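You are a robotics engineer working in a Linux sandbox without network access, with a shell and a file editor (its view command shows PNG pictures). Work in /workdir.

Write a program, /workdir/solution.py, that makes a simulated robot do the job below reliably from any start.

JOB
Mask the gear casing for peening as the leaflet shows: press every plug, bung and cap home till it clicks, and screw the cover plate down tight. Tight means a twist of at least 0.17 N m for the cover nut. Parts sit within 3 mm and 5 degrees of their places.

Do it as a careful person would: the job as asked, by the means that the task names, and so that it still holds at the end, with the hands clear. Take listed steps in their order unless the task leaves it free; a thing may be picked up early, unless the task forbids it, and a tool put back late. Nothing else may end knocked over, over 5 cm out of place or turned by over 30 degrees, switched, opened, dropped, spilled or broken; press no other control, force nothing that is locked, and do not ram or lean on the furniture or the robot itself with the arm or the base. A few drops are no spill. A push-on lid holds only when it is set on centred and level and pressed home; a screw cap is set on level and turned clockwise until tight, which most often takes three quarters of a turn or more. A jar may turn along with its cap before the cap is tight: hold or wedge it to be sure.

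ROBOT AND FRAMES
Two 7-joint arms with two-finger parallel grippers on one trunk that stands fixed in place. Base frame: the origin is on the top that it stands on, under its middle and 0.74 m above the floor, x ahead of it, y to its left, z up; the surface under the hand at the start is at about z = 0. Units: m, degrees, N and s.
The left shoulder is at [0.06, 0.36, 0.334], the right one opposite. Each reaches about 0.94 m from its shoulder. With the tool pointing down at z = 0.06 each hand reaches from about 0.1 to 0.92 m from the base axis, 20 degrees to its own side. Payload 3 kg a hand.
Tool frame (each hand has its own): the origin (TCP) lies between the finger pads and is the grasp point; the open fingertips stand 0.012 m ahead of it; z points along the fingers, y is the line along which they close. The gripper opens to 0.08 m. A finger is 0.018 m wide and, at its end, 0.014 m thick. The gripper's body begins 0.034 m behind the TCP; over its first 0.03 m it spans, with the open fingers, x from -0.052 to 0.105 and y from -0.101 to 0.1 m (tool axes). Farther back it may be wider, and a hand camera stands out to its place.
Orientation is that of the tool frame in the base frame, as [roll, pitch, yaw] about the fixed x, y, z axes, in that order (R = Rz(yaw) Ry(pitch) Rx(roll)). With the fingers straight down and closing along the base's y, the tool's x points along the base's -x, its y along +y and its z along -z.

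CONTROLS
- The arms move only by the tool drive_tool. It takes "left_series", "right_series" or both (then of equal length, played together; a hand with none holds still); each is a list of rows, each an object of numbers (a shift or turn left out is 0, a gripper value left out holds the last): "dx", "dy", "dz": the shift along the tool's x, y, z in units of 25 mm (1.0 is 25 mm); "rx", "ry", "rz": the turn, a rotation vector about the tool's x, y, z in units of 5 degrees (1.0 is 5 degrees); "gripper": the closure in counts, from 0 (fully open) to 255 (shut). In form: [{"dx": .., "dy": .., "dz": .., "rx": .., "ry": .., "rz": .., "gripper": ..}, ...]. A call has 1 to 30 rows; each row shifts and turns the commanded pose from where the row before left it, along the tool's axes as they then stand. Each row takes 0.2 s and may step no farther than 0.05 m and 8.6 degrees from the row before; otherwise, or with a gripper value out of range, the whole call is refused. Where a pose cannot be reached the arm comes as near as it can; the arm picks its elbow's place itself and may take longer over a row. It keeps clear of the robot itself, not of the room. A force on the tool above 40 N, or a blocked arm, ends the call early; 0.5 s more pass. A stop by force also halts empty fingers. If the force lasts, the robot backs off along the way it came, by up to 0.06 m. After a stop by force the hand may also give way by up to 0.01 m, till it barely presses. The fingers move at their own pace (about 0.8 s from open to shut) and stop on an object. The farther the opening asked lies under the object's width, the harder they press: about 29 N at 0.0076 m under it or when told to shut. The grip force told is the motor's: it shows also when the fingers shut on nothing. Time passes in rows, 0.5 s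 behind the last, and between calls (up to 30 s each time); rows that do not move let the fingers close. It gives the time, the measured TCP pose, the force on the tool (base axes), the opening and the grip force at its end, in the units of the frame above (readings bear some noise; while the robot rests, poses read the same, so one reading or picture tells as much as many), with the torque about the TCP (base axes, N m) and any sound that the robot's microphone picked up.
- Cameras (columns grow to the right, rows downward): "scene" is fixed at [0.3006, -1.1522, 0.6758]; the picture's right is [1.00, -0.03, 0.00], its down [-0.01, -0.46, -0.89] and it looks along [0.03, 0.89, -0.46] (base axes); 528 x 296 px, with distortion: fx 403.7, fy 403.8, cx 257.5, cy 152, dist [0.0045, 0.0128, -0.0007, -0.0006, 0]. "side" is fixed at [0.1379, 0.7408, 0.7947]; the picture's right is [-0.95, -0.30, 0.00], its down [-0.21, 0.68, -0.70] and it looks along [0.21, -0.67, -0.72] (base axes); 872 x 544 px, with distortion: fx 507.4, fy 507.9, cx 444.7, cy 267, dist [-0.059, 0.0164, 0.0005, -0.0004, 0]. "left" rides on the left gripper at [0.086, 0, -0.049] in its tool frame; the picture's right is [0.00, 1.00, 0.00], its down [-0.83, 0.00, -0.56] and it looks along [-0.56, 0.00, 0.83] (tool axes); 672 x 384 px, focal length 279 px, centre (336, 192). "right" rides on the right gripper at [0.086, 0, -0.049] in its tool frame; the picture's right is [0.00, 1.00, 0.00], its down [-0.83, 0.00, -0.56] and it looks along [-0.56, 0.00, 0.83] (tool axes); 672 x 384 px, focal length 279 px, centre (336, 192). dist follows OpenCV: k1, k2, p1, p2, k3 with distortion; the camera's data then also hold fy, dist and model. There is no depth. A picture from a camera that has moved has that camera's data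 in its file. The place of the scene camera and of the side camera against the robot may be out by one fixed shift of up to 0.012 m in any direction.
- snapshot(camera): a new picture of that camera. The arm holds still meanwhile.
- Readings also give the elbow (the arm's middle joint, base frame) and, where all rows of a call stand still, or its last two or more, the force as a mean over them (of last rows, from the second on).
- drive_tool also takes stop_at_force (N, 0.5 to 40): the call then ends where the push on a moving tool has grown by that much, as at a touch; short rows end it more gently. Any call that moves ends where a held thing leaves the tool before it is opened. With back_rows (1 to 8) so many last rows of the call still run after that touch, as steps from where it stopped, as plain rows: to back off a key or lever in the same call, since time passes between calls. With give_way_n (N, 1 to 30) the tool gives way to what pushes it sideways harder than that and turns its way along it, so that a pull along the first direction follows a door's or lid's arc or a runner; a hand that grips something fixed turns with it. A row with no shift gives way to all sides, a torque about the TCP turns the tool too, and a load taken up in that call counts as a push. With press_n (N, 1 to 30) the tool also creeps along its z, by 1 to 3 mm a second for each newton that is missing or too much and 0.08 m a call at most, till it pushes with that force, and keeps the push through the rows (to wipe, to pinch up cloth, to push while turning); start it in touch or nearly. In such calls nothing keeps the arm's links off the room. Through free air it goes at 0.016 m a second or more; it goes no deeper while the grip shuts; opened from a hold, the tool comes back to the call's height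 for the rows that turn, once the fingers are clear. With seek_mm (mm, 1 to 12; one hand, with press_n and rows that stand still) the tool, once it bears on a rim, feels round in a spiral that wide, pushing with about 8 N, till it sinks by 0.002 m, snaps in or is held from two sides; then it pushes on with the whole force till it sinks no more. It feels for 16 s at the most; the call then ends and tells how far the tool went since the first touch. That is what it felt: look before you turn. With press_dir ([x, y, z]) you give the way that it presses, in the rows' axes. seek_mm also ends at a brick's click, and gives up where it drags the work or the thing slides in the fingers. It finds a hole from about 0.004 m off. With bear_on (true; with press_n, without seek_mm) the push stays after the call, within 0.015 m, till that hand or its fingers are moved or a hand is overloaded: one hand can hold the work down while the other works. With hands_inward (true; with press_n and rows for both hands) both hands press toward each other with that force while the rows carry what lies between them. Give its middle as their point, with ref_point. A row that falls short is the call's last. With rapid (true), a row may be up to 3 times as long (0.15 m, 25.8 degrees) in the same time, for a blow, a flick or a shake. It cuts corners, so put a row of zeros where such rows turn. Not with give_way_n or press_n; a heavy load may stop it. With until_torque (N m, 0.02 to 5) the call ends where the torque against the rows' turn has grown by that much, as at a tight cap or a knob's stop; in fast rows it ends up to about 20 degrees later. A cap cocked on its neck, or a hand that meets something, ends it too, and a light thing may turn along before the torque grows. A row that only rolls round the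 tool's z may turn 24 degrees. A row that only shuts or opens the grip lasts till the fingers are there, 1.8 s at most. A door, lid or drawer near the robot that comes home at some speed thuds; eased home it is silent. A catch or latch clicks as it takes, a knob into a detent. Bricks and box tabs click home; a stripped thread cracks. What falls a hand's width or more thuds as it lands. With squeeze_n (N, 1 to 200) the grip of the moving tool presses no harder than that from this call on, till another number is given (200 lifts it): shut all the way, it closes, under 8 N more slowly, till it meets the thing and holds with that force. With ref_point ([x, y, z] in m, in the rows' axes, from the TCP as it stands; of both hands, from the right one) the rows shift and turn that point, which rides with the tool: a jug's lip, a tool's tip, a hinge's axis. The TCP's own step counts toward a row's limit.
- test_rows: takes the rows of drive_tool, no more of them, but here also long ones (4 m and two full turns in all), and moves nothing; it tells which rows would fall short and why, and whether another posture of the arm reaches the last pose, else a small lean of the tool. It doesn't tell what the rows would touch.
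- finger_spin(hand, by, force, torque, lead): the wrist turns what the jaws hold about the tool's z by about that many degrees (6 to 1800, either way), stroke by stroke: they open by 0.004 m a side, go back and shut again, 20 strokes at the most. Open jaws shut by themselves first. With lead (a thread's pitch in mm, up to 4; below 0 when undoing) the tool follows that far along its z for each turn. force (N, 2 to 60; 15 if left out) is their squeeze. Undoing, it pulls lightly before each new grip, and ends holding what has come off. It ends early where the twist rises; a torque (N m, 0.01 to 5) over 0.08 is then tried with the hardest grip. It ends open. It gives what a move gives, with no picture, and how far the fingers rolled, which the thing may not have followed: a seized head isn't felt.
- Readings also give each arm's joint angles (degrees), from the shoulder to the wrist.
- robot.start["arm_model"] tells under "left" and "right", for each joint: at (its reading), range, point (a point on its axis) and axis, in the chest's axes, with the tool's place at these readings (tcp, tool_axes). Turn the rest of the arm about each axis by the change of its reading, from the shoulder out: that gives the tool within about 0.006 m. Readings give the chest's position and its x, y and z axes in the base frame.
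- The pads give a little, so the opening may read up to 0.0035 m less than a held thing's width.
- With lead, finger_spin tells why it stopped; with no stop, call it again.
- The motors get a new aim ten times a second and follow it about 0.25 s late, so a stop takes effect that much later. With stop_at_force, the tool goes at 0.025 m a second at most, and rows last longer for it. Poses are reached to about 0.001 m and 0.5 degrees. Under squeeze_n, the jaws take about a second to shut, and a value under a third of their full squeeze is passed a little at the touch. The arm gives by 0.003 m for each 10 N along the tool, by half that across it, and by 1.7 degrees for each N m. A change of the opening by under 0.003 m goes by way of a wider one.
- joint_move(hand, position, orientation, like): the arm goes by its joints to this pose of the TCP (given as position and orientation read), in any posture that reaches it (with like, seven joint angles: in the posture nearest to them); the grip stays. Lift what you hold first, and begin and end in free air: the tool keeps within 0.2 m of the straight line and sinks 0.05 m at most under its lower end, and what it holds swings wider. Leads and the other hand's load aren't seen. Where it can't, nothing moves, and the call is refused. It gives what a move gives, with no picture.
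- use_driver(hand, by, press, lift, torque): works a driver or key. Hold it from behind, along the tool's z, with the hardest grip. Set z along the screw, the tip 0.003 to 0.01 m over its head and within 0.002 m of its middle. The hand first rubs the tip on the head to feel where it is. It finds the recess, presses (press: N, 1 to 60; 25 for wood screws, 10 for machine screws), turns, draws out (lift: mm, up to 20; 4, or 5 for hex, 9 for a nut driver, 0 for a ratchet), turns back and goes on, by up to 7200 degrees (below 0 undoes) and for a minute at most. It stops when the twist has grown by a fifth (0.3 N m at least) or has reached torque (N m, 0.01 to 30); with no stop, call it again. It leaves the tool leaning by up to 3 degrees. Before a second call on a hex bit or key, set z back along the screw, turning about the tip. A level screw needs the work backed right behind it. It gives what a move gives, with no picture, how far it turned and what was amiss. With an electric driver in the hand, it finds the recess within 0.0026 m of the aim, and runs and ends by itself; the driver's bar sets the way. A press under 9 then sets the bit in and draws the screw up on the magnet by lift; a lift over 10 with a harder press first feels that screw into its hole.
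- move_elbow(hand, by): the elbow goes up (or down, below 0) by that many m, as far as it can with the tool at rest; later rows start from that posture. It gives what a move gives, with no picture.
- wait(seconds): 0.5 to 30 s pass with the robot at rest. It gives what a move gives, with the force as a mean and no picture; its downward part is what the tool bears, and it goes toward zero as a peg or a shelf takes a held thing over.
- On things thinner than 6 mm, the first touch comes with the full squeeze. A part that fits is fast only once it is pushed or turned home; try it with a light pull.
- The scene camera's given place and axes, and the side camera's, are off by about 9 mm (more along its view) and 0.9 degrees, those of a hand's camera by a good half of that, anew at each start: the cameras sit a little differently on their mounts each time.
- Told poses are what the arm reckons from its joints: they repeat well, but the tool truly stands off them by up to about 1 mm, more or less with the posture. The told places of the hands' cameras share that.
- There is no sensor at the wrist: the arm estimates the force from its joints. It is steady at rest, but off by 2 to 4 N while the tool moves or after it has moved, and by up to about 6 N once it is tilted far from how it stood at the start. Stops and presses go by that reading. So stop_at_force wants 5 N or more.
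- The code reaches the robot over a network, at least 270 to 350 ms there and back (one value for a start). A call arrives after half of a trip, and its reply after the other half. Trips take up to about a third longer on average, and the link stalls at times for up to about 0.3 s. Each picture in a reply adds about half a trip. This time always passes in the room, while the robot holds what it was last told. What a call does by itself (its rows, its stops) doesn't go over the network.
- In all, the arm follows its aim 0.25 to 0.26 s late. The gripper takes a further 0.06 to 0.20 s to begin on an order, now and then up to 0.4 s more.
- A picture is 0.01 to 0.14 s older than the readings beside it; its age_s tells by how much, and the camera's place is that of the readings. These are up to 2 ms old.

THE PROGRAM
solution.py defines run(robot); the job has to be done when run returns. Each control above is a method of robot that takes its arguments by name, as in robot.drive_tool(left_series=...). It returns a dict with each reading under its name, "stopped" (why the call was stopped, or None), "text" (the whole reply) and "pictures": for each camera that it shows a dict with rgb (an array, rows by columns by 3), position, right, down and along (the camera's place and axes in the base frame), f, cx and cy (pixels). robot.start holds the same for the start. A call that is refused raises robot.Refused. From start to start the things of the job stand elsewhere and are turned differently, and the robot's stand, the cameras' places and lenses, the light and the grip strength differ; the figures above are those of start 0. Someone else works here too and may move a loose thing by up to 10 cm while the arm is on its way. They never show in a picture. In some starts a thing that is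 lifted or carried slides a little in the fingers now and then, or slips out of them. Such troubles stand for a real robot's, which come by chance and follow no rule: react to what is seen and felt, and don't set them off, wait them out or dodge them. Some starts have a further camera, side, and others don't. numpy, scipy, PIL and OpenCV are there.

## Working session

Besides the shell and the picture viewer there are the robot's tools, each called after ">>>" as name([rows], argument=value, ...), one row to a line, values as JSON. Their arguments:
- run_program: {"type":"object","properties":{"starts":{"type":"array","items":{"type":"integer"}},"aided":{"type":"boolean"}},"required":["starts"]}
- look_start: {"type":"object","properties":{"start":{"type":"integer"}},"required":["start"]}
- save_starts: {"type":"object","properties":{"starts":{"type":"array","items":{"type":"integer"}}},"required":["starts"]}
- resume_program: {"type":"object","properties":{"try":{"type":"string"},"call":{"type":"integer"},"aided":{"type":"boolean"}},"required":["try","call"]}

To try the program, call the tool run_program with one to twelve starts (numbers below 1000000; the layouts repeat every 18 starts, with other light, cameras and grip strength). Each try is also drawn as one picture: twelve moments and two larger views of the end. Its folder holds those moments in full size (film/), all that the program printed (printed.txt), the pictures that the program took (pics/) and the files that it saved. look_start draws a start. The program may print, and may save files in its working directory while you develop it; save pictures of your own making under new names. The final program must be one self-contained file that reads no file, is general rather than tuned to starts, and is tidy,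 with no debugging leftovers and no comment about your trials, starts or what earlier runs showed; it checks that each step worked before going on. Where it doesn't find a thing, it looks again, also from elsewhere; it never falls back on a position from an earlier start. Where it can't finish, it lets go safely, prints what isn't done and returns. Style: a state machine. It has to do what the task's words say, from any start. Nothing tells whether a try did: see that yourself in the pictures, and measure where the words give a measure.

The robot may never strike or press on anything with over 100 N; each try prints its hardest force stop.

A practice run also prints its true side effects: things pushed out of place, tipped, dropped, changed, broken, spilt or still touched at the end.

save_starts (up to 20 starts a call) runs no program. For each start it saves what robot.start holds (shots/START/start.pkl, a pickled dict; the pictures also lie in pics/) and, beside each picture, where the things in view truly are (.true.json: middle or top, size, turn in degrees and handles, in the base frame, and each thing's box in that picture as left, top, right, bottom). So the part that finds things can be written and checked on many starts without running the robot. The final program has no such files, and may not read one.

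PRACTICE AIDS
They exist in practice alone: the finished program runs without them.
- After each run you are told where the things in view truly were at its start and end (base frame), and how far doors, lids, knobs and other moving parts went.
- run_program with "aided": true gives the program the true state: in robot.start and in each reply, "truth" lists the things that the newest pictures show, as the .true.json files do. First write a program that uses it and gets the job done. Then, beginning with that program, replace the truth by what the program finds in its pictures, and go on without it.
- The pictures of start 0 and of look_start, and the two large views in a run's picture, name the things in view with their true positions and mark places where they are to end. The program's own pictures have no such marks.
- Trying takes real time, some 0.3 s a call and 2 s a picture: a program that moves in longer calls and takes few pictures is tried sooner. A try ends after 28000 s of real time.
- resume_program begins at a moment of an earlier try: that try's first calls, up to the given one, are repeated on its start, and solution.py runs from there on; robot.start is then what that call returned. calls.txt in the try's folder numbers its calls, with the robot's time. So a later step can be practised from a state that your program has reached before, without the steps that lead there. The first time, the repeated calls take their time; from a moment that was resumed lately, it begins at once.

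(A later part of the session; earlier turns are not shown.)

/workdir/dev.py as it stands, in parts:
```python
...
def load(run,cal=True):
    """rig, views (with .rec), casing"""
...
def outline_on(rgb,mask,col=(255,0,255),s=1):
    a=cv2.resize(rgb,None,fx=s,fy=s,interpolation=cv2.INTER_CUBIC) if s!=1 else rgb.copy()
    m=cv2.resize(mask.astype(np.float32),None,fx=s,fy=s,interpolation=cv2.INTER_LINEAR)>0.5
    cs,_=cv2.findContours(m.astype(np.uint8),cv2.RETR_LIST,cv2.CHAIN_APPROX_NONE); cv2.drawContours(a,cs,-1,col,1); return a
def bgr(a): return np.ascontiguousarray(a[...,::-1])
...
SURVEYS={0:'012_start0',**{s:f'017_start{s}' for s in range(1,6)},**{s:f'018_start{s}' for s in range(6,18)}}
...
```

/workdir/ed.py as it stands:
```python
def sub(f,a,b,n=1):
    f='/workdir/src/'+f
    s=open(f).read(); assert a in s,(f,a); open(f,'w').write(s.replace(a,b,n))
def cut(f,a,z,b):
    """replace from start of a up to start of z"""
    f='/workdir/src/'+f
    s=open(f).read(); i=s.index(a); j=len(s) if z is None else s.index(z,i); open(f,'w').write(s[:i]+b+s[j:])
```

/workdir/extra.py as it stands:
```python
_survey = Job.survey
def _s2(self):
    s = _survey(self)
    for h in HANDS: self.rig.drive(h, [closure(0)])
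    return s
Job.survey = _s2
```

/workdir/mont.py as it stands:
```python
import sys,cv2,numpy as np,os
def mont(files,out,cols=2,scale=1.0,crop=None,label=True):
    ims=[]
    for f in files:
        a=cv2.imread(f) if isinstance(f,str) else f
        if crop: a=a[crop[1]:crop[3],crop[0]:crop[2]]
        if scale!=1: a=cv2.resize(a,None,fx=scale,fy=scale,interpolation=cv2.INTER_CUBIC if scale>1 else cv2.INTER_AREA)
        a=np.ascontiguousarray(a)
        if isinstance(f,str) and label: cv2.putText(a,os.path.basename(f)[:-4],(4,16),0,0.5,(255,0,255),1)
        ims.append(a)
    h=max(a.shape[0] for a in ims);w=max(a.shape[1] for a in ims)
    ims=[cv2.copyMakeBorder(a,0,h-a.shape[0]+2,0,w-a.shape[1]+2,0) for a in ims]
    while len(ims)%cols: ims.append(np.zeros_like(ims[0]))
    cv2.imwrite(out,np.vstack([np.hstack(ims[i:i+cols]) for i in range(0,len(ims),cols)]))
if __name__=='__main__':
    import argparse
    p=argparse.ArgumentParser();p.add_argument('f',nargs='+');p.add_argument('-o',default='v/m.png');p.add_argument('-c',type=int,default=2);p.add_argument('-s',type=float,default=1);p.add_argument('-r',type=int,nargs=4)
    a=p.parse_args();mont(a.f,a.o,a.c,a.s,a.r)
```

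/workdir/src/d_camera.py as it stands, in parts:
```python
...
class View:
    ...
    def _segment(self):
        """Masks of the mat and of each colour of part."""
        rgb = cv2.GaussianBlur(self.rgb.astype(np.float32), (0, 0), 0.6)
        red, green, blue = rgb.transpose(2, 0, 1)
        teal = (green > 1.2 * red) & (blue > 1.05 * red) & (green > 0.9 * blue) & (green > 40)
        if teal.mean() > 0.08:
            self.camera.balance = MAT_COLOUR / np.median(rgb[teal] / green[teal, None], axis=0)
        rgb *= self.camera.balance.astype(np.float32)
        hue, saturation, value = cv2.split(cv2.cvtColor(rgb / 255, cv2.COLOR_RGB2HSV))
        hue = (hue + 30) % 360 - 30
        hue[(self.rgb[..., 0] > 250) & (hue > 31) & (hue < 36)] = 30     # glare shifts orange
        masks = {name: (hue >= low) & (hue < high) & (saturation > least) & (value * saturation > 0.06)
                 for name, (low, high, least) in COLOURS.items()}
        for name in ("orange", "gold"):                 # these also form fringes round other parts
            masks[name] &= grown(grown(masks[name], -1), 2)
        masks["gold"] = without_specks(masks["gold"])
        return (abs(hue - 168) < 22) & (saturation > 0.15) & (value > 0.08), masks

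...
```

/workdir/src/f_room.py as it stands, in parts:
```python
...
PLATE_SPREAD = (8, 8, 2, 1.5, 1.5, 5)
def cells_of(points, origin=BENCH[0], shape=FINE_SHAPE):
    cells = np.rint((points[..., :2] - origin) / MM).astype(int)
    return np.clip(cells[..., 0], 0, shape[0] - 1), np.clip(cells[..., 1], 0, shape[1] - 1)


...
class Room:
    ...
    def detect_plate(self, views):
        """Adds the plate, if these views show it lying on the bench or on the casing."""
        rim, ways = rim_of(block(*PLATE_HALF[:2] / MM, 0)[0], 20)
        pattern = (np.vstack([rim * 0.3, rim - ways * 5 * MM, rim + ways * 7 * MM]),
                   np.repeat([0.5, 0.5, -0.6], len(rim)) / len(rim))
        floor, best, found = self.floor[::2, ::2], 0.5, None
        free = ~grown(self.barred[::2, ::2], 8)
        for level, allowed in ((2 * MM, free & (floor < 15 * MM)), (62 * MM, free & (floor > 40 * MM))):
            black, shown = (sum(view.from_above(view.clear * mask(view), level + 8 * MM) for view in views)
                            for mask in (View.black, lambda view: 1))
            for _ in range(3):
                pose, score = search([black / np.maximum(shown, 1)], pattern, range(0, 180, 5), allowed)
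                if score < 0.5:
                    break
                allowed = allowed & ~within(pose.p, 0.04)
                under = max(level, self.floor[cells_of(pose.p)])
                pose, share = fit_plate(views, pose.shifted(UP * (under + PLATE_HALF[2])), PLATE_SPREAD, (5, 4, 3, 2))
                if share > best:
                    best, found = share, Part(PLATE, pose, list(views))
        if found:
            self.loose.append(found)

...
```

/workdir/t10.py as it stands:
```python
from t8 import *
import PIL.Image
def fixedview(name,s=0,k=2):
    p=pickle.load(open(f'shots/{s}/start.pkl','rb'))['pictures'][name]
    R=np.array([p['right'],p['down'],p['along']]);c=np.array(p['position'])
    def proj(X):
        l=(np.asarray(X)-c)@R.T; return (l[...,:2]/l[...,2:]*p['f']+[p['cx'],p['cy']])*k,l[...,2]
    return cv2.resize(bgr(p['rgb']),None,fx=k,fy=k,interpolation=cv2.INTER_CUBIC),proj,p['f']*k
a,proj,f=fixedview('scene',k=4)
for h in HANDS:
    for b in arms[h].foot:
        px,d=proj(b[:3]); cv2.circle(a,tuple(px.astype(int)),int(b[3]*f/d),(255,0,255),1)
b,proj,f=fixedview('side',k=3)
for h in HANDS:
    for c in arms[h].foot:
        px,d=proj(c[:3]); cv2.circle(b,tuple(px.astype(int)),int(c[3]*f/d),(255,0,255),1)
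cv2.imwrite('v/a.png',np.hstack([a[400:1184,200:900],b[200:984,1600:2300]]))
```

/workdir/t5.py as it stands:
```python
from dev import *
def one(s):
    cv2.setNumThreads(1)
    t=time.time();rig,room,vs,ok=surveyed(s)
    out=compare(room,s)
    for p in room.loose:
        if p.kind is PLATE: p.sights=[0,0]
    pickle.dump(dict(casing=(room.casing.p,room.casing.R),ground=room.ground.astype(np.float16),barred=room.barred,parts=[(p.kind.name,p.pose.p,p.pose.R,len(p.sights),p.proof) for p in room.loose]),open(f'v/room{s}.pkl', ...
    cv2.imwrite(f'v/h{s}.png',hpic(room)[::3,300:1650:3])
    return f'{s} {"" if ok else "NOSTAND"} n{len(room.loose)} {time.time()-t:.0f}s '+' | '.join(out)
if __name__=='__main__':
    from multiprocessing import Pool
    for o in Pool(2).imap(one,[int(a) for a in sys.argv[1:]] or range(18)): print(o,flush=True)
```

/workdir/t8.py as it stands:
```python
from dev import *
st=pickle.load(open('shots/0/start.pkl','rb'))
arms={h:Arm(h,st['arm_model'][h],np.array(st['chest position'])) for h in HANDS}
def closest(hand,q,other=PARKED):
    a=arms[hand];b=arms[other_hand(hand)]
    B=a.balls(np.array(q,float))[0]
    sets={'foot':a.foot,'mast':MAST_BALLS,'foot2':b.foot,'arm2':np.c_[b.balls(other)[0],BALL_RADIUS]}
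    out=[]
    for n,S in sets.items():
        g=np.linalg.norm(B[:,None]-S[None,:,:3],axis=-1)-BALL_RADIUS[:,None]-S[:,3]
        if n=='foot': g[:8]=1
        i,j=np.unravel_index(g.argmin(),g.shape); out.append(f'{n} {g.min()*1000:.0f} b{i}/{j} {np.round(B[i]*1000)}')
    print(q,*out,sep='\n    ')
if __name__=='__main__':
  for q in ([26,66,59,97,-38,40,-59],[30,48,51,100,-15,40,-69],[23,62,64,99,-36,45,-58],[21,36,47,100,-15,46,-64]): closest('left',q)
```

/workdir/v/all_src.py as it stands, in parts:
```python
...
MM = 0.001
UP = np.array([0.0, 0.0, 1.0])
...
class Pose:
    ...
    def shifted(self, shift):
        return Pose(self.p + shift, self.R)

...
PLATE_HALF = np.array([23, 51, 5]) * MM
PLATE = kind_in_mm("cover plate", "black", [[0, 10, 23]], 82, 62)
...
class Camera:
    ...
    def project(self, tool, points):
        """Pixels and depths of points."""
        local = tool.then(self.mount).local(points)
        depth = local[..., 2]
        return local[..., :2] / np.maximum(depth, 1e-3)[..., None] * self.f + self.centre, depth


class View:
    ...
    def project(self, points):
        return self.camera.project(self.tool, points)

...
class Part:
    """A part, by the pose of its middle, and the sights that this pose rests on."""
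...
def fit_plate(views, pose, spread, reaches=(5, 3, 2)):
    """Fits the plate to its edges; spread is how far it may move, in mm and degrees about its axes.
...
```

View /workdir/v/a.png

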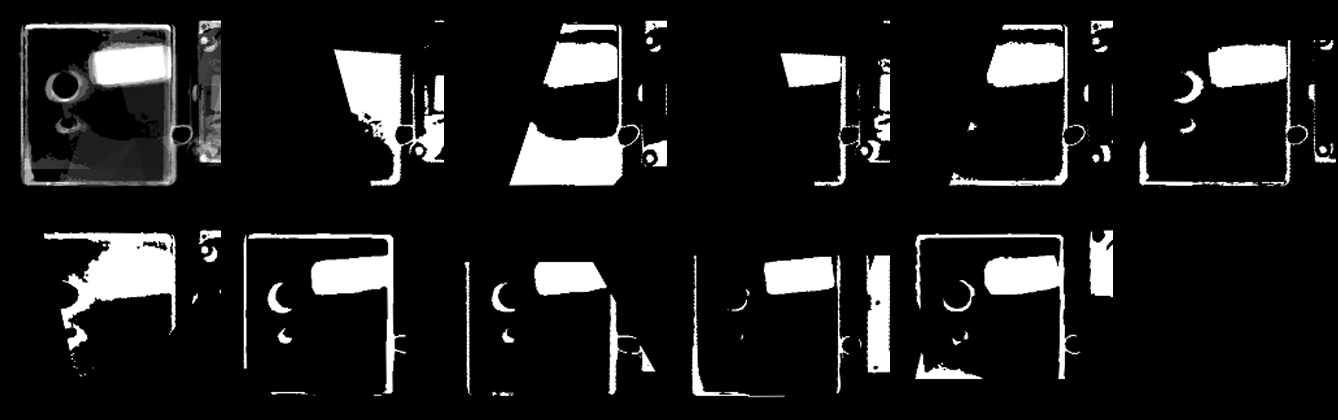

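```bash
cd /workdir && for d in runs/017_start[1-5] runs/018_start*; do echo -n "$(basename $d | sed 's/.*start//'):$(grep -o 'g0.0/[0-9]*' $d/log.txt | tr '\n' ' ' | sed 's/g0.0\///g') "; done; echo; python3 - <<'E'
from ed import *
sub('f_room.py','''                under = max(level, self.floor[cells_of(pose.p)])
                pose, share = fit_plate(views, pose.shifted(UP * (under + PLATE_HALF[2])), PLATE_SPREAD, (5, 4, 3, 2))
                if share > best:
                    best, found = share, Part(PLATE, pose, list(views))
''','''                pose = pose.shifted(UP * (max(level, self.floor[cells_of(pose.p)]) + PLATE_HALF[2]))
                for slide in (0, -9 * MM, 9 * MM):
                    fitted, share = fit_plate(views, pose.shifted(pose.R[:, 1] * slide), PLATE_SPREAD, (5, 4, 3, 2))
                    if share > best:
                        best, found = share, Part(PLATE, fitted, list(views))
''')
sub('d_camera.py','''        hue[(self.rgb[..., 0] > 250) & (hue > 31) & (hue < 36)] = 30     # glare shifts orange
''','''        hue[(self.rgb[..., 0] > 250) & (hue > 31) & (hue < 36)] = 30     # glare shifts orange
        saturation[(green > 230) & (hue > 45) & (saturation > 0.22)] = 1  # and pales brass
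''')
sub('d_camera.py','red, green, blue = rgb.transpose(2, 0, 1)','red, green, blue = cv2.split(rgb)')
E
OMP_NUM_THREADS=1 python3 t5.py | grep -v "n17 [0-9]*s extra [^|]*$"
```

```text
1:30 20  2:32 22  3:33 33  4:33 33  5:24 23  10:16 18  11:29 26  12:24 23  13:19 19  14:29 28  15:21 22  16:32 29  17:24 24  6:27 27  7:27 25  8:27 27  9:24 24  
8  n17 12s cover nut [0.225, -0.315, 0.01] e[-0.6  0.3 -1.5] t23/1 n2 | extra cover nut [ 544. -207.    8.] t1 n6
12  n16 12s 
```

```bash
cd /workdir && grep "stroke" runs/015_start0/log.txt | sed 's/ *stroke (//; s/, [^,]*)$//' | tr '\n' ';'; cat > t15.py <<'E'
from dev import *
rig,V,c=load('018_start12');v=V[4]
ims=[cv2.resize(bgr(outline_on(v.rgb[88:128,400:440],v.masks['gold'][88:128,400:440],s=8)),None,fx=1,fy=1)]
rig,V,c=load('015_start0')
for i,r in enumerate(V.recs):
    if 'held' in r and r['held'][0] in('cover nut',): ims.append(bgr(V[i].rgb[64:384,176:496]))
    if r['state']=='tighten' : ims.append(bgr(V[i].rgb[64:384,176:496]))
mont(ims,'v/a.png',4)
E
python3 t15.py
```

```text
270, False;270, False;270, False;255, True;45, False;270, False;270, False;270, False;270, False;10, True;8, True;8, True;244, True;45, False;270, False;270, False;270, False;270, False;189, True;45, False;270, False;270, False;52, True;1, True;1, True;
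```

View /workdir/v/a.png

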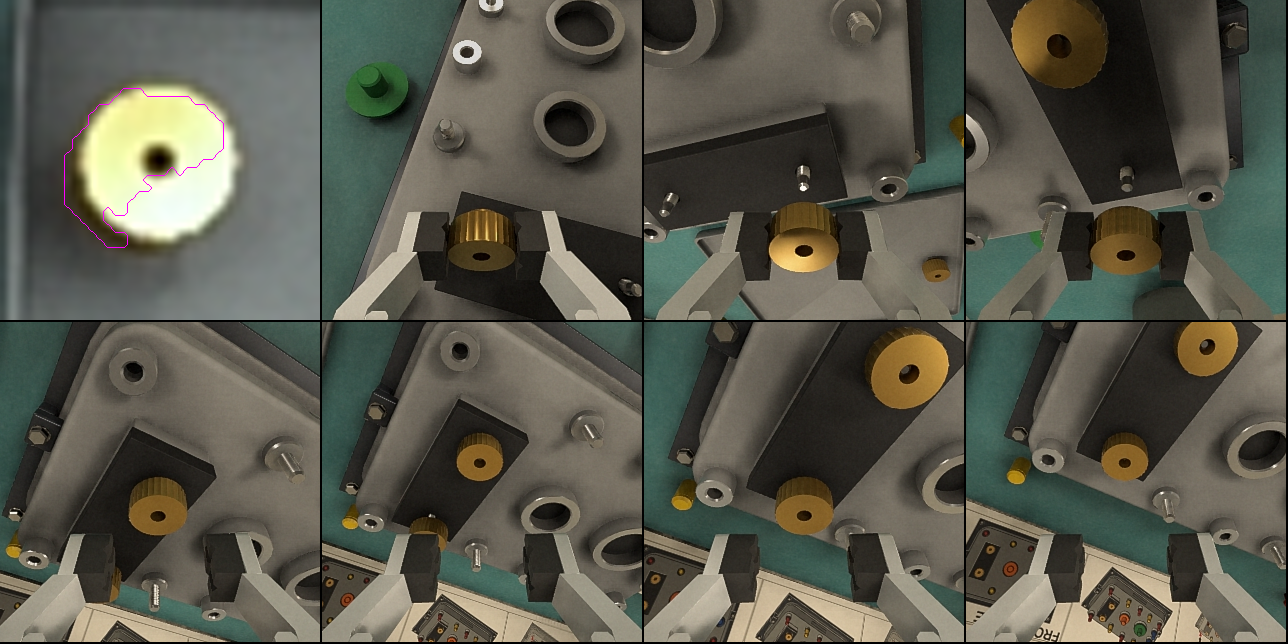

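```bash
cd /workdir && cat > t15.py <<'E'
from dev import *
ims=[]
def draw(v,k=3):
    px,d=v.project(np.array([0.02,0,0.06]));x,y=px.astype(int);x0=np.clip(x-70,0,672-140);y0=np.clip(y-60,0,384-120)
    a=cv2.resize(bgr(v.rgb[y0:y0+120,x0:x0+140]),None,fx=k,fy=k,interpolation=cv2.INTER_CUBIC);a=np.uint8(255*(a/255.)**0.55)
    def poly(P,c): cv2.polylines(a,[np.int32((v.project(np.array(P)*MM)[0]-[x0,y0]+0.5)*k)],True,c,1)
    for z in (0,55): poly([[38*np.cos(t),38*np.sin(t),z] for t in np.linspace(0,6.28,30)],(255,0,255))
    for z in (80,104): poly([[70,-24,z],[70,24,z],[-100,24,z],[-100,-24,z]],(0,255,255))
    return a
for s,ii in ((3,None),(14,None)):
    rig,V,c=load(SURVEYS[s])
    for v in V[-14:]:
        px,d=v.project(np.array([0.02,0,0.06]))
        if d>0.05 and 20<px[0]<650 and 5<px[1]<370: ims.append(draw(v))
from t10 import fixedview
a,proj,f=fixedview('scene',3,k=6);x,y=proj(np.array([0,0,.07]))[0].astype(int);ims.append(a[y-180:y+180,x-210:x+210])
a,proj,f=fixedview('side',3,k=3);x,y=proj(np.array([0,0,.07]))[0].astype(int);ims.append(a[y-180:y+180,x-210:x+210])
mont(ims[:4]+ims[-2:],'v/a.png',3)
E
python3 t15.py
```

```text
(no output)
```

View /workdir/v/a.png

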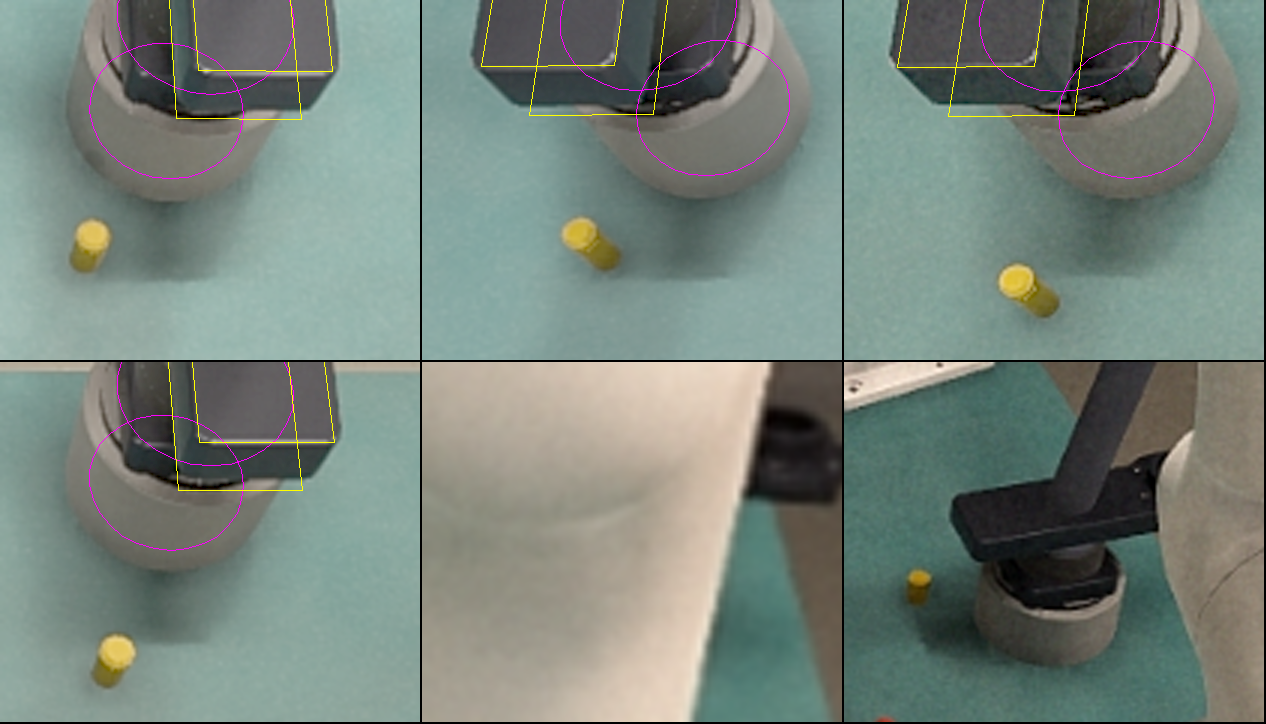

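```bash
cd /workdir && ls && wc -l src/* && cat build.sh && cat src/a_geo.py src/b_arm.py src/c_things.py
```

```text
all.txt
ba.npy
ba.py
base.py
build.sh
debug.py
dev.py
ed.py
exp.py
extra.py
extra_grip.py
extra_test.py
mkexp.sh
mont.py
pics
runs
shots
show.py
solution.py
src
start0
t1.py
t10.py
t11.py
t12.py
t13.py
t14.py
t15.py
t2.py
t3.py
t4.py
t5.py
t6.py
t7.py
t8.py
t9.py
t_arm.py
tri.py
v
  117 src/a_geo.py
  105 src/b_arm.py
  117 src/c_things.py
  316 src/d_camera.py
  190 src/e_shapes.py
  361 src/f_room.py
  263 src/g_plan.py
  147 src/h_rig.py
  422 src/i_job.py
 2038 total
#!/bin/bash
# build.sh            final program;  build.sh dev [stop states]   with logging
cd /workdir
if [ "$1" = dev ]; then (cat src/*.py; echo "_STOP='$2'.split()"; cat debug.py; cat extra.py 2>/dev/null) > solution.py; else cat src/*.py > solution.py; fi
python3 -c "import ast;ast.parse(open('solution.py').read())" && python3 -m pyflakes solution.py 2>/dev/null; wc -l solution.py
"""Masks a gear casing for peening, in the order of the leaflet.

The two hand cameras find the casing, the parts and what stands around them.
A planner picks hand, grip and posture for each part; a state machine then
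fetches it, sets it on, drives it home and checks the result.

Lengths are in metres and angles in degrees, in the robot's base frame.
"""
from collections import Counter
from dataclasses import dataclass, field
from enum import Enum, auto
from functools import cached_property, lru_cache, reduce
from itertools import combinations, product

import cv2
import numpy as np
from scipy.ndimage import distance_transform_edt, map_coordinates
from scipy.optimize import least_squares, minimize
from scipy.spatial.transform import Rotation

# --------------------------------------------------------------- geometry

MM = 0.001
UP = np.array([0.0, 0.0, 1.0])
HANDS = ("left", "right")
TOOL_DOWN = np.diag([-1.0, 1.0, -1.0])


def other_hand(hand):
    return HANDS[hand == "left"]


def turn(axis, degrees):
    """Rotation matrices about x, y or z (axis 0, 1, 2), for one angle or many."""
    angle = np.radians(np.asarray(degrees, float))
    i, j = (axis + 1) % 3, (axis + 2) % 3
    rot = np.zeros(angle.shape + (3, 3))
    rot[..., axis, axis] = 1
    rot[..., i, i] = rot[..., j, j] = np.cos(angle)
    rot[..., j, i] = np.sin(angle)
    rot[..., i, j] = -np.sin(angle)
    return rot


def from_rotvec(vector):
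    return cv2.Rodrigues(np.asarray(vector, float))[0]


def to_rotvec(rot):
    return Rotation.from_matrix(rot).as_rotvec()


def unit(vector):
    return vector / np.linalg.norm(vector, axis=-1, keepdims=True)


def angle_between(a, b):
    return float(np.degrees(np.arccos(np.clip(unit(a) @ unit(b), -1, 1))))


def wrap(degrees):
    return (degrees + 180) % 360 - 180


def heading(vector):
    return float(np.degrees(np.arctan2(vector[1], vector[0])))


def across(axis):
    """Two unit vectors at right angles to the axis and to each other."""
    x, y, z = axis
    first = unit(np.array([-y, x, 0.0]) if abs(z) < 0.7 else np.array([z, 0.0, -x]))
    a, b, c = first
    return first, np.array([y * c - z * b, z * a - x * c, x * b - y * a])


def pointing_down(yaw, tilt=0.0):
    """Tool axes with the fingers down; a positive tilt raises the camera."""
    return turn(2, yaw) @ TOOL_DOWN @ turn(1, tilt)


@dataclass
class Pose:
    p: np.ndarray
    R: np.ndarray

    def place(self, points):
        return np.asarray(points) @ self.R.T + self.p

    def local(self, points):
        return (np.asarray(points) - self.p) @ self.R

    def shifted(self, shift):
        return Pose(self.p + shift, self.R)

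    def then(self, other):
        return Pose(self.place(other.p), self.R @ other.R)

    def inverse(self):
        return Pose(-self.p @ self.R, self.R.T)


def leaned(pose, middle, axis):
    """A pose moved to that middle, with its z turned onto that axis by the shortest way."""
    normal = np.cross(pose.R[:, 2], axis)
    angle = np.radians(angle_between(pose.R[:, 2], axis))
    return Pose(np.array(middle), from_rotvec(normal * angle / (np.linalg.norm(normal) + 1e-12)) @ pose.R)


def turn_between(a, b):
    """The angle between two orientations, or between many and one."""
    return np.degrees(np.arccos(np.clip(((a * b).sum((-1, -2)) - 1) / 2, -1, 1)))


def flat_pose(x, y, yaw, z=0.0):
    return Pose(np.array([x, y, z], float), turn(2, yaw))


# ------------------------------------------------------------- kinematics

UPPER_ARM, FOREARM, ELBOW_OFFSET = 0.316, 0.384, 0.0825
WRIST_TO_TCP = np.array([-0.088, 0.0, 0.207])
JOINT_AXES = (2, 1, 2, 1, 2, 1, 2)
# From each joint to the next one, with the right arm stretched upright.
JOINT_STEPS = np.array([[0, 0, 0], [0, 0, 0], [0, 0, 0], [ELBOW_OFFSET, 0, UPPER_ARM],
                        [-ELBOW_OFFSET, 0, FOREARM], [0, 0, 0], WRIST_TO_TCP])
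# Balls that fill the right arm: joint (from 0) that carries it, x, y, z, radius in mm.
ARM_BALLS = np.array([
    [0, 0, 0, -165, 58], [0, 0, -10, -115, 58], [0, 0, -35, -60, 60], [0, 0, -68, 0, 62],
    [1, 0, 68, 0, 62], [1, 0, 35, 60, 60], [1, 0, 10, 115, 58], [1, 0, 0, 170, 58],
    [2, 0, 0, 220, 58], [2, 35, 28, 270, 56], [2, 82, 55, 316, 57],
    [3, 0, -55, 0, 57], [3, -45, -25, 45, 56], [3, -82, 0, 95, 58],
    [4, 0, 0, -240, 56], [4, 0, 35, -185, 46], [4, 0, 70, -130, 38], [4, 0, 82, -70, 40],
    [4, 0, 78, 0, 53], [4, 0, 35, 0, 52],
    [5, 0, 0, 0, 52], [5, -88, 0, -35, 47], [5, -88, 0, 20, 47],
    [6, 0, 0, -130, 46], [6, 0, 50, -122, 34],
    [6, 0, 0, -88, 36], [6, 0, 38, -85, 34], [6, 0, -38, -85, 34],
    [6, 0, 75, -82, 30], [6, 0, -75, -82, 30], [6, 0, 80, -55, 24], [6, 0, -80, -55, 24],
    [6, 0, 40, -55, 24], [6, 0, -40, -55, 24], [6, 0, 0, -55, 24],
    [6, 88, 0, -52, 24], [6, 60, 0, -85, 18],
    [6, 0, 22, -20, 16], [6, 0, -22, -20, 16], [6, 0, 16, 0, 13], [6, 0, -16, 0, 13]])
BALL_JOINT = ARM_BALLS[:, 0]
BALL_RADIUS = ARM_BALLS[:, 4] * MM
# Balls that fill an arm's foot, from the point under the shoulder, and the camera mast.
FOOT_BALLS = MM * np.array([
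    [0, 0, 15, 74], [0, 0, 65, 68], [0, 0, 115, 62], [-80, 0, 45, 72],
    [-35, 45, 10, 50], [-35, -45, 10, 50], [-100, 40, 10, 50], [-100, -40, 10, 50]])
MAST_BALLS = MM * np.array(
    [[0, 0, 25, 54], [45, 0, 92, 30], [0, 0, 85, 42], [-50, 0, 92, 32], [-90, 0, 92, 32]]
    + [[-0.22 * (z - 100), 0, z, 26] for z in range(130, 1000, 35)])


class Arm:
    """Forward and inverse kinematics of one arm; the left is the right one mirrored."""

    def __init__(self, hand, model, chest):
        self.side = 1.0 if hand == "left" else -1.0
        self.mirror = np.array([1.0, -self.side, 1.0])
        self.shoulder = np.array(model["point"][0]) + chest
        self.low, self.high = np.array(model["range"]).T
        self.foot = FOOT_BALLS + np.r_[self.shoulder[:2], 0, 0]

    def _frames(self, joints):
        rot = np.broadcast_to(np.eye(3), (len(joints), 3, 3))
        at = np.zeros((len(joints), 3))
        for i, axis in enumerate(JOINT_AXES):
            if i < 6:
                at = at + rot @ JOINT_STEPS[i]
                rot = rot @ turn(axis, joints[:, i])
            else:
                at = at + rot @ WRIST_TO_TCP
                rot = rot @ turn(axis, joints[:, i])
            yield at, rot

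    def tool(self, joints):
        *_, (at, rot) = self._frames(np.asarray(joints, float)[None])
        return Pose(at[0] * self.mirror + self.shoulder,
                    rot[0] * np.outer(self.mirror, self.mirror))

    def balls(self, joints):
        """Centres of the arm's balls for each row of joint angles."""
        centres = [at[:, None] + (rot @ (ARM_BALLS[BALL_JOINT == i, 1:4].T * MM)).transpose(0, 2, 1)
                   for i, (at, rot) in enumerate(self._frames(np.atleast_2d(joints)))]
        return np.concatenate(centres, axis=1) * self.mirror + self.shoulder

    def postures(self, pose, step=3.0):
        """Postures that reach the pose, by last joint and branch, and their margin to the stops.

        The margin is negative where a posture doesn't exist.
        """
        q7 = np.tile(np.arange(self.low[6] + 2, self.high[6] - 1, step), 2)
        link6 = (pose.R * np.outer(self.mirror, self.mirror)) @ turn(2, -q7)
        wrist = (pose.p - self.shoulder) * self.mirror - link6 @ WRIST_TO_TCP
        upper, fore = JOINT_STEPS[3], JOINT_STEPS[4]
        bend = ((wrist ** 2).sum(1) - upper @ upper - fore @ fore) / (
            2 * np.linalg.norm(upper) * np.linalg.norm(fore))
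        q4 = angle_between(upper, fore) + np.degrees(np.arccos(np.clip(bend, -1, 1)))
        in4 = turn(1, -q4) @ upper + fore
        x, y, z = np.einsum("nij,ni->jn", link6, wrist)
        spread = in4[:, 2] / np.hypot(x, z)
        branch = np.repeat([1, -1], len(q7) // 2)
        q6 = branch * np.arccos(np.clip(spread, -1, 1)) - np.arctan2(x, z)
        q5 = wrap(np.degrees(np.arctan2(0, in4[:, 0])
                             - np.arctan2(y, x * np.cos(q6) + z * np.sin(q6))))
        q6 = wrap(np.degrees(q6) - 70) + 70
        link3 = link6 @ turn(1, -q6) @ turn(2, -q5) @ turn(1, -q4)
        q1 = np.degrees(np.arctan2(link3[:, 1, 2], link3[:, 0, 2]))
        q2 = np.degrees(np.arccos(np.clip(link3[:, 2, 2], -1, 1)))
        q3 = np.degrees(np.arctan2(link3[:, 2, 1], -link3[:, 2, 0]))
        joints = np.vstack([np.c_[q1, q2, q3, q4, q5, q6, q7],
                            np.c_[wrap(q1 + 180), -q2, wrap(q3 + 180), q4, q5, q6, q7]])
        margin = np.minimum(joints - self.low, self.high - joints).min(1)
        margin[np.tile((abs(bend) > 1) | (abs(spread) > 1), 2)] = -1
        return joints, margin


# A finger from its tip up: z, half of its breadth, and its inner and outer face from the pad.
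FINGER_SHAPE = MM * np.array([[12, 9, 0, 14.5], [-12, 10, 0, 18], [-18, 11, 0, 27], [-44, 12, 12, 48]])
# The rest of the hand as boxes: its body, the block behind it, the camera and its bracket.
HAND_BOXES = MM * np.array([
    [[-21, -103, -70], [21, 103, -37]], [[-30, -103, -103], [30, 103, -70]], [[-53, -18, -88], [-21, 18, -43]],
    [[72, -15, -90], [108, 15, -46]], [[30, -6, -105], [72, 6, -72]]])


# ----------------------------------------------------- parts and casing

@dataclass(frozen=True, eq=False)
class Kind:
    """A kind of part. Its own frame has z along its axis, from the end that goes in first."""
    name: str
    colour: str
    rings: np.ndarray      # from, to and radius of the cylinders that make it up
    entry: float           # height of its lower end when it first meets its seat
    seated: float          # the same when it is home
    lying: tuple = ()      # tilts at which it can lie on a level surface

    @property
    def length(self):
        return self.rings[-1, 1]

    @property
    def radius(self):
        return self.rings[:, 2].max()

    @property
    def handle(self):
        """The cylinder that is gripped."""
        return self.rings[np.argmax(self.rings[:, 1] - self.rings[:, 0])]

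    @property
    def width(self):
        return 2 * self.handle[2]


def kind_in_mm(name, colour, rings, entry, seated, lying=()):
    return Kind(name, colour, np.array(rings) * MM, entry * MM, seated * MM, lying)


PLATE_HALF = np.array([23, 51, 5]) * MM
PLATE = kind_in_mm("cover plate", "black", [[0, 10, 23]], 82, 62)
NUT = kind_in_mm("cover nut", "gold", [[0, 3.3, 6], [3.3, 14.8, 12.2]], 82, 72, (90,))
SMALL_BUNG = kind_in_mm("small bung", "orange", [[0, 10, 13.5], [10, 13.6, 20], [13.6, 32, 9.1], [32, 33, 8]],
                        62, 52, (57, 120))
LARGE_BUNG = kind_in_mm("large bung", "green", [[0, 10, 19.6], [10, 13.6, 26], [13.6, 32, 9.1], [32, 33, 8]],
                        62, 52, (57, 132))
WIDE_PLUG = kind_in_mm("wide plug", "blue", [[0, 3, 6.1], [3, 10, 7.1], [10, 13.6, 11.5], [13.6, 33, 8]],
                       62, 52, (65, 101))
STUD_CAP = kind_in_mm("stud cap", "gold", [[0, 20.5, 7.5], [20.5, 22, 6]], 74, 56, (90,))
SMALL_PLUG = kind_in_mm("small plug", "red", [[0, 3, 2.6], [3, 10, 3.7], [10, 13.6, 8], [13.6, 32, 6], [32, 33, 5]],
                        62, 52, (62, 96))

# The leaflet's steps in order, with the places in the casing's frame (mm) and each hole's radius.
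LEAFLET = [
    (PLATE, [(0, -92.5)], 0),
    (NUT, [(-34.5, -92.5), (34.5, -92.5)], 0),
    (SMALL_BUNG, [(0, -13)], 14.75),
    (LARGE_BUNG, [(0, 67)], 20.7),
    (WIDE_PLUG, [(-23, 127), (23, 127)], 7.1),
    (STUD_CAP, [(-70.3, -36.4), (70.3, -36.4), (-70.3, 73.4), (70.3, 73.4)], 0),
    (SMALL_PLUG, [(-73, -127), (73, -127), (-74, 21), (74, 21), (-72, 127), (72, 127)], 3.85)]
KINDS = [kind for kind, _, _ in LEAFLET]
HOLE_EDGE_Z, WINDOW_Z = 60.4 * MM, 61.6 * MM
WINDOW_HALF = np.array([21.7, 12.7]) * MM


@dataclass(eq=False)
class Seat:
    """A place on the casing where one part belongs."""
    kind: Kind
    at: np.ndarray
    hole: float
    filled: bool = False
    done: bool = False
    tries: int = 0

    def outline(self):
        """Points on the edge of the dark opening here, and the way outward from each."""
        if self.kind is PLATE:
            ways = np.repeat([[1, 0, 0], [-1, 0, 0], [0, 1, 0], [0, -1, 0]], 6, axis=0)
            along = ways[:, [1, 0, 2]] * np.tile(np.linspace(-0.65, 0.65, 6), 4)[:, None]
            return (ways + along) * np.r_[WINDOW_HALF, 0] + np.r_[self.at[:2], WINDOW_Z], ways
        count = 0 if not self.hole else 16 if self.hole < 10 * MM else 28
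        ways = turn(2, np.arange(count) * 360 / max(count, 1))[:, :, 0]
        return ways * self.hole + np.r_[self.at[:2], HOLE_EDGE_Z], ways


def make_seats():
    return [Seat(kind, np.array([x * MM, y * MM, kind.seated]), hole * MM)
            for kind, places, hole in LEAFLET for x, y in places]


def block(half_x, half_y, top, x=0, y=0):
    """An upright block from sizes in mm, as its outline and the height of its top."""
    corners = np.array([[1, 1, 0], [-1, 1, 0], [-1, -1, 0], [1, -1, 0]]) * [half_x, half_y, 0]
    return (corners + [x, y, 0]) * MM, top * MM


def post(radius, top, x=0, y=0):
    return (turn(2, np.arange(0, 360, 20))[:, :, 0] * radius + [x, y, 0]) * MM, top * MM


def places_of(kind):
    return LEAFLET[KINDS.index(kind)][1]


CASING_SHAPE = (
    [block(109, 164, 10), block(100, 153, 19), block(91, 144, 52), block(51, 22, 62, 0, -92.5),
     block(12, 165, 31), post(22, 62, *places_of(SMALL_BUNG)[0]), post(28, 62, *places_of(LARGE_BUNG)[0])]
    + [post(7, 16, x, y) for x in (-99, 99) for y in (-153, 153)]
    + [post(3, 82, *place) for place in places_of(NUT)]
    + [post(13, 62, *place) for place in places_of(WIDE_PLUG)]
    + [post(*size, *place) for place in places_of(STUD_CAP) for size in ((9.5, 56), (4, 74))]
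    + [post(9.5, 62, *place) for place in places_of(SMALL_PLUG)])
TRAY_SHAPE = ([block(124, 114, 4)] + [block(2.5, 114, 9.5, x, 0) for x in (-122, 122)]
              + [block(124, 2.5, 9.5, 0, y) for y in (-112, 112)])
RACK_SHAPE = ([block(74.5, 71.5, 12)] + [post(8, 22, x, y) for x in (-48.5, -2) for y in (-46, 0, 46)]
              + [post(11.5, 22, 48, y) for y in (-29, 29)])
# The leaflet leans back from its lower edge, which lies along the y of its frame.
STAND_SHAPE = [block(100 - x / 2, 212, min(12 + 1.75 * x, 275), 100 + x / 2) for x in range(0, 160, 2)]
```

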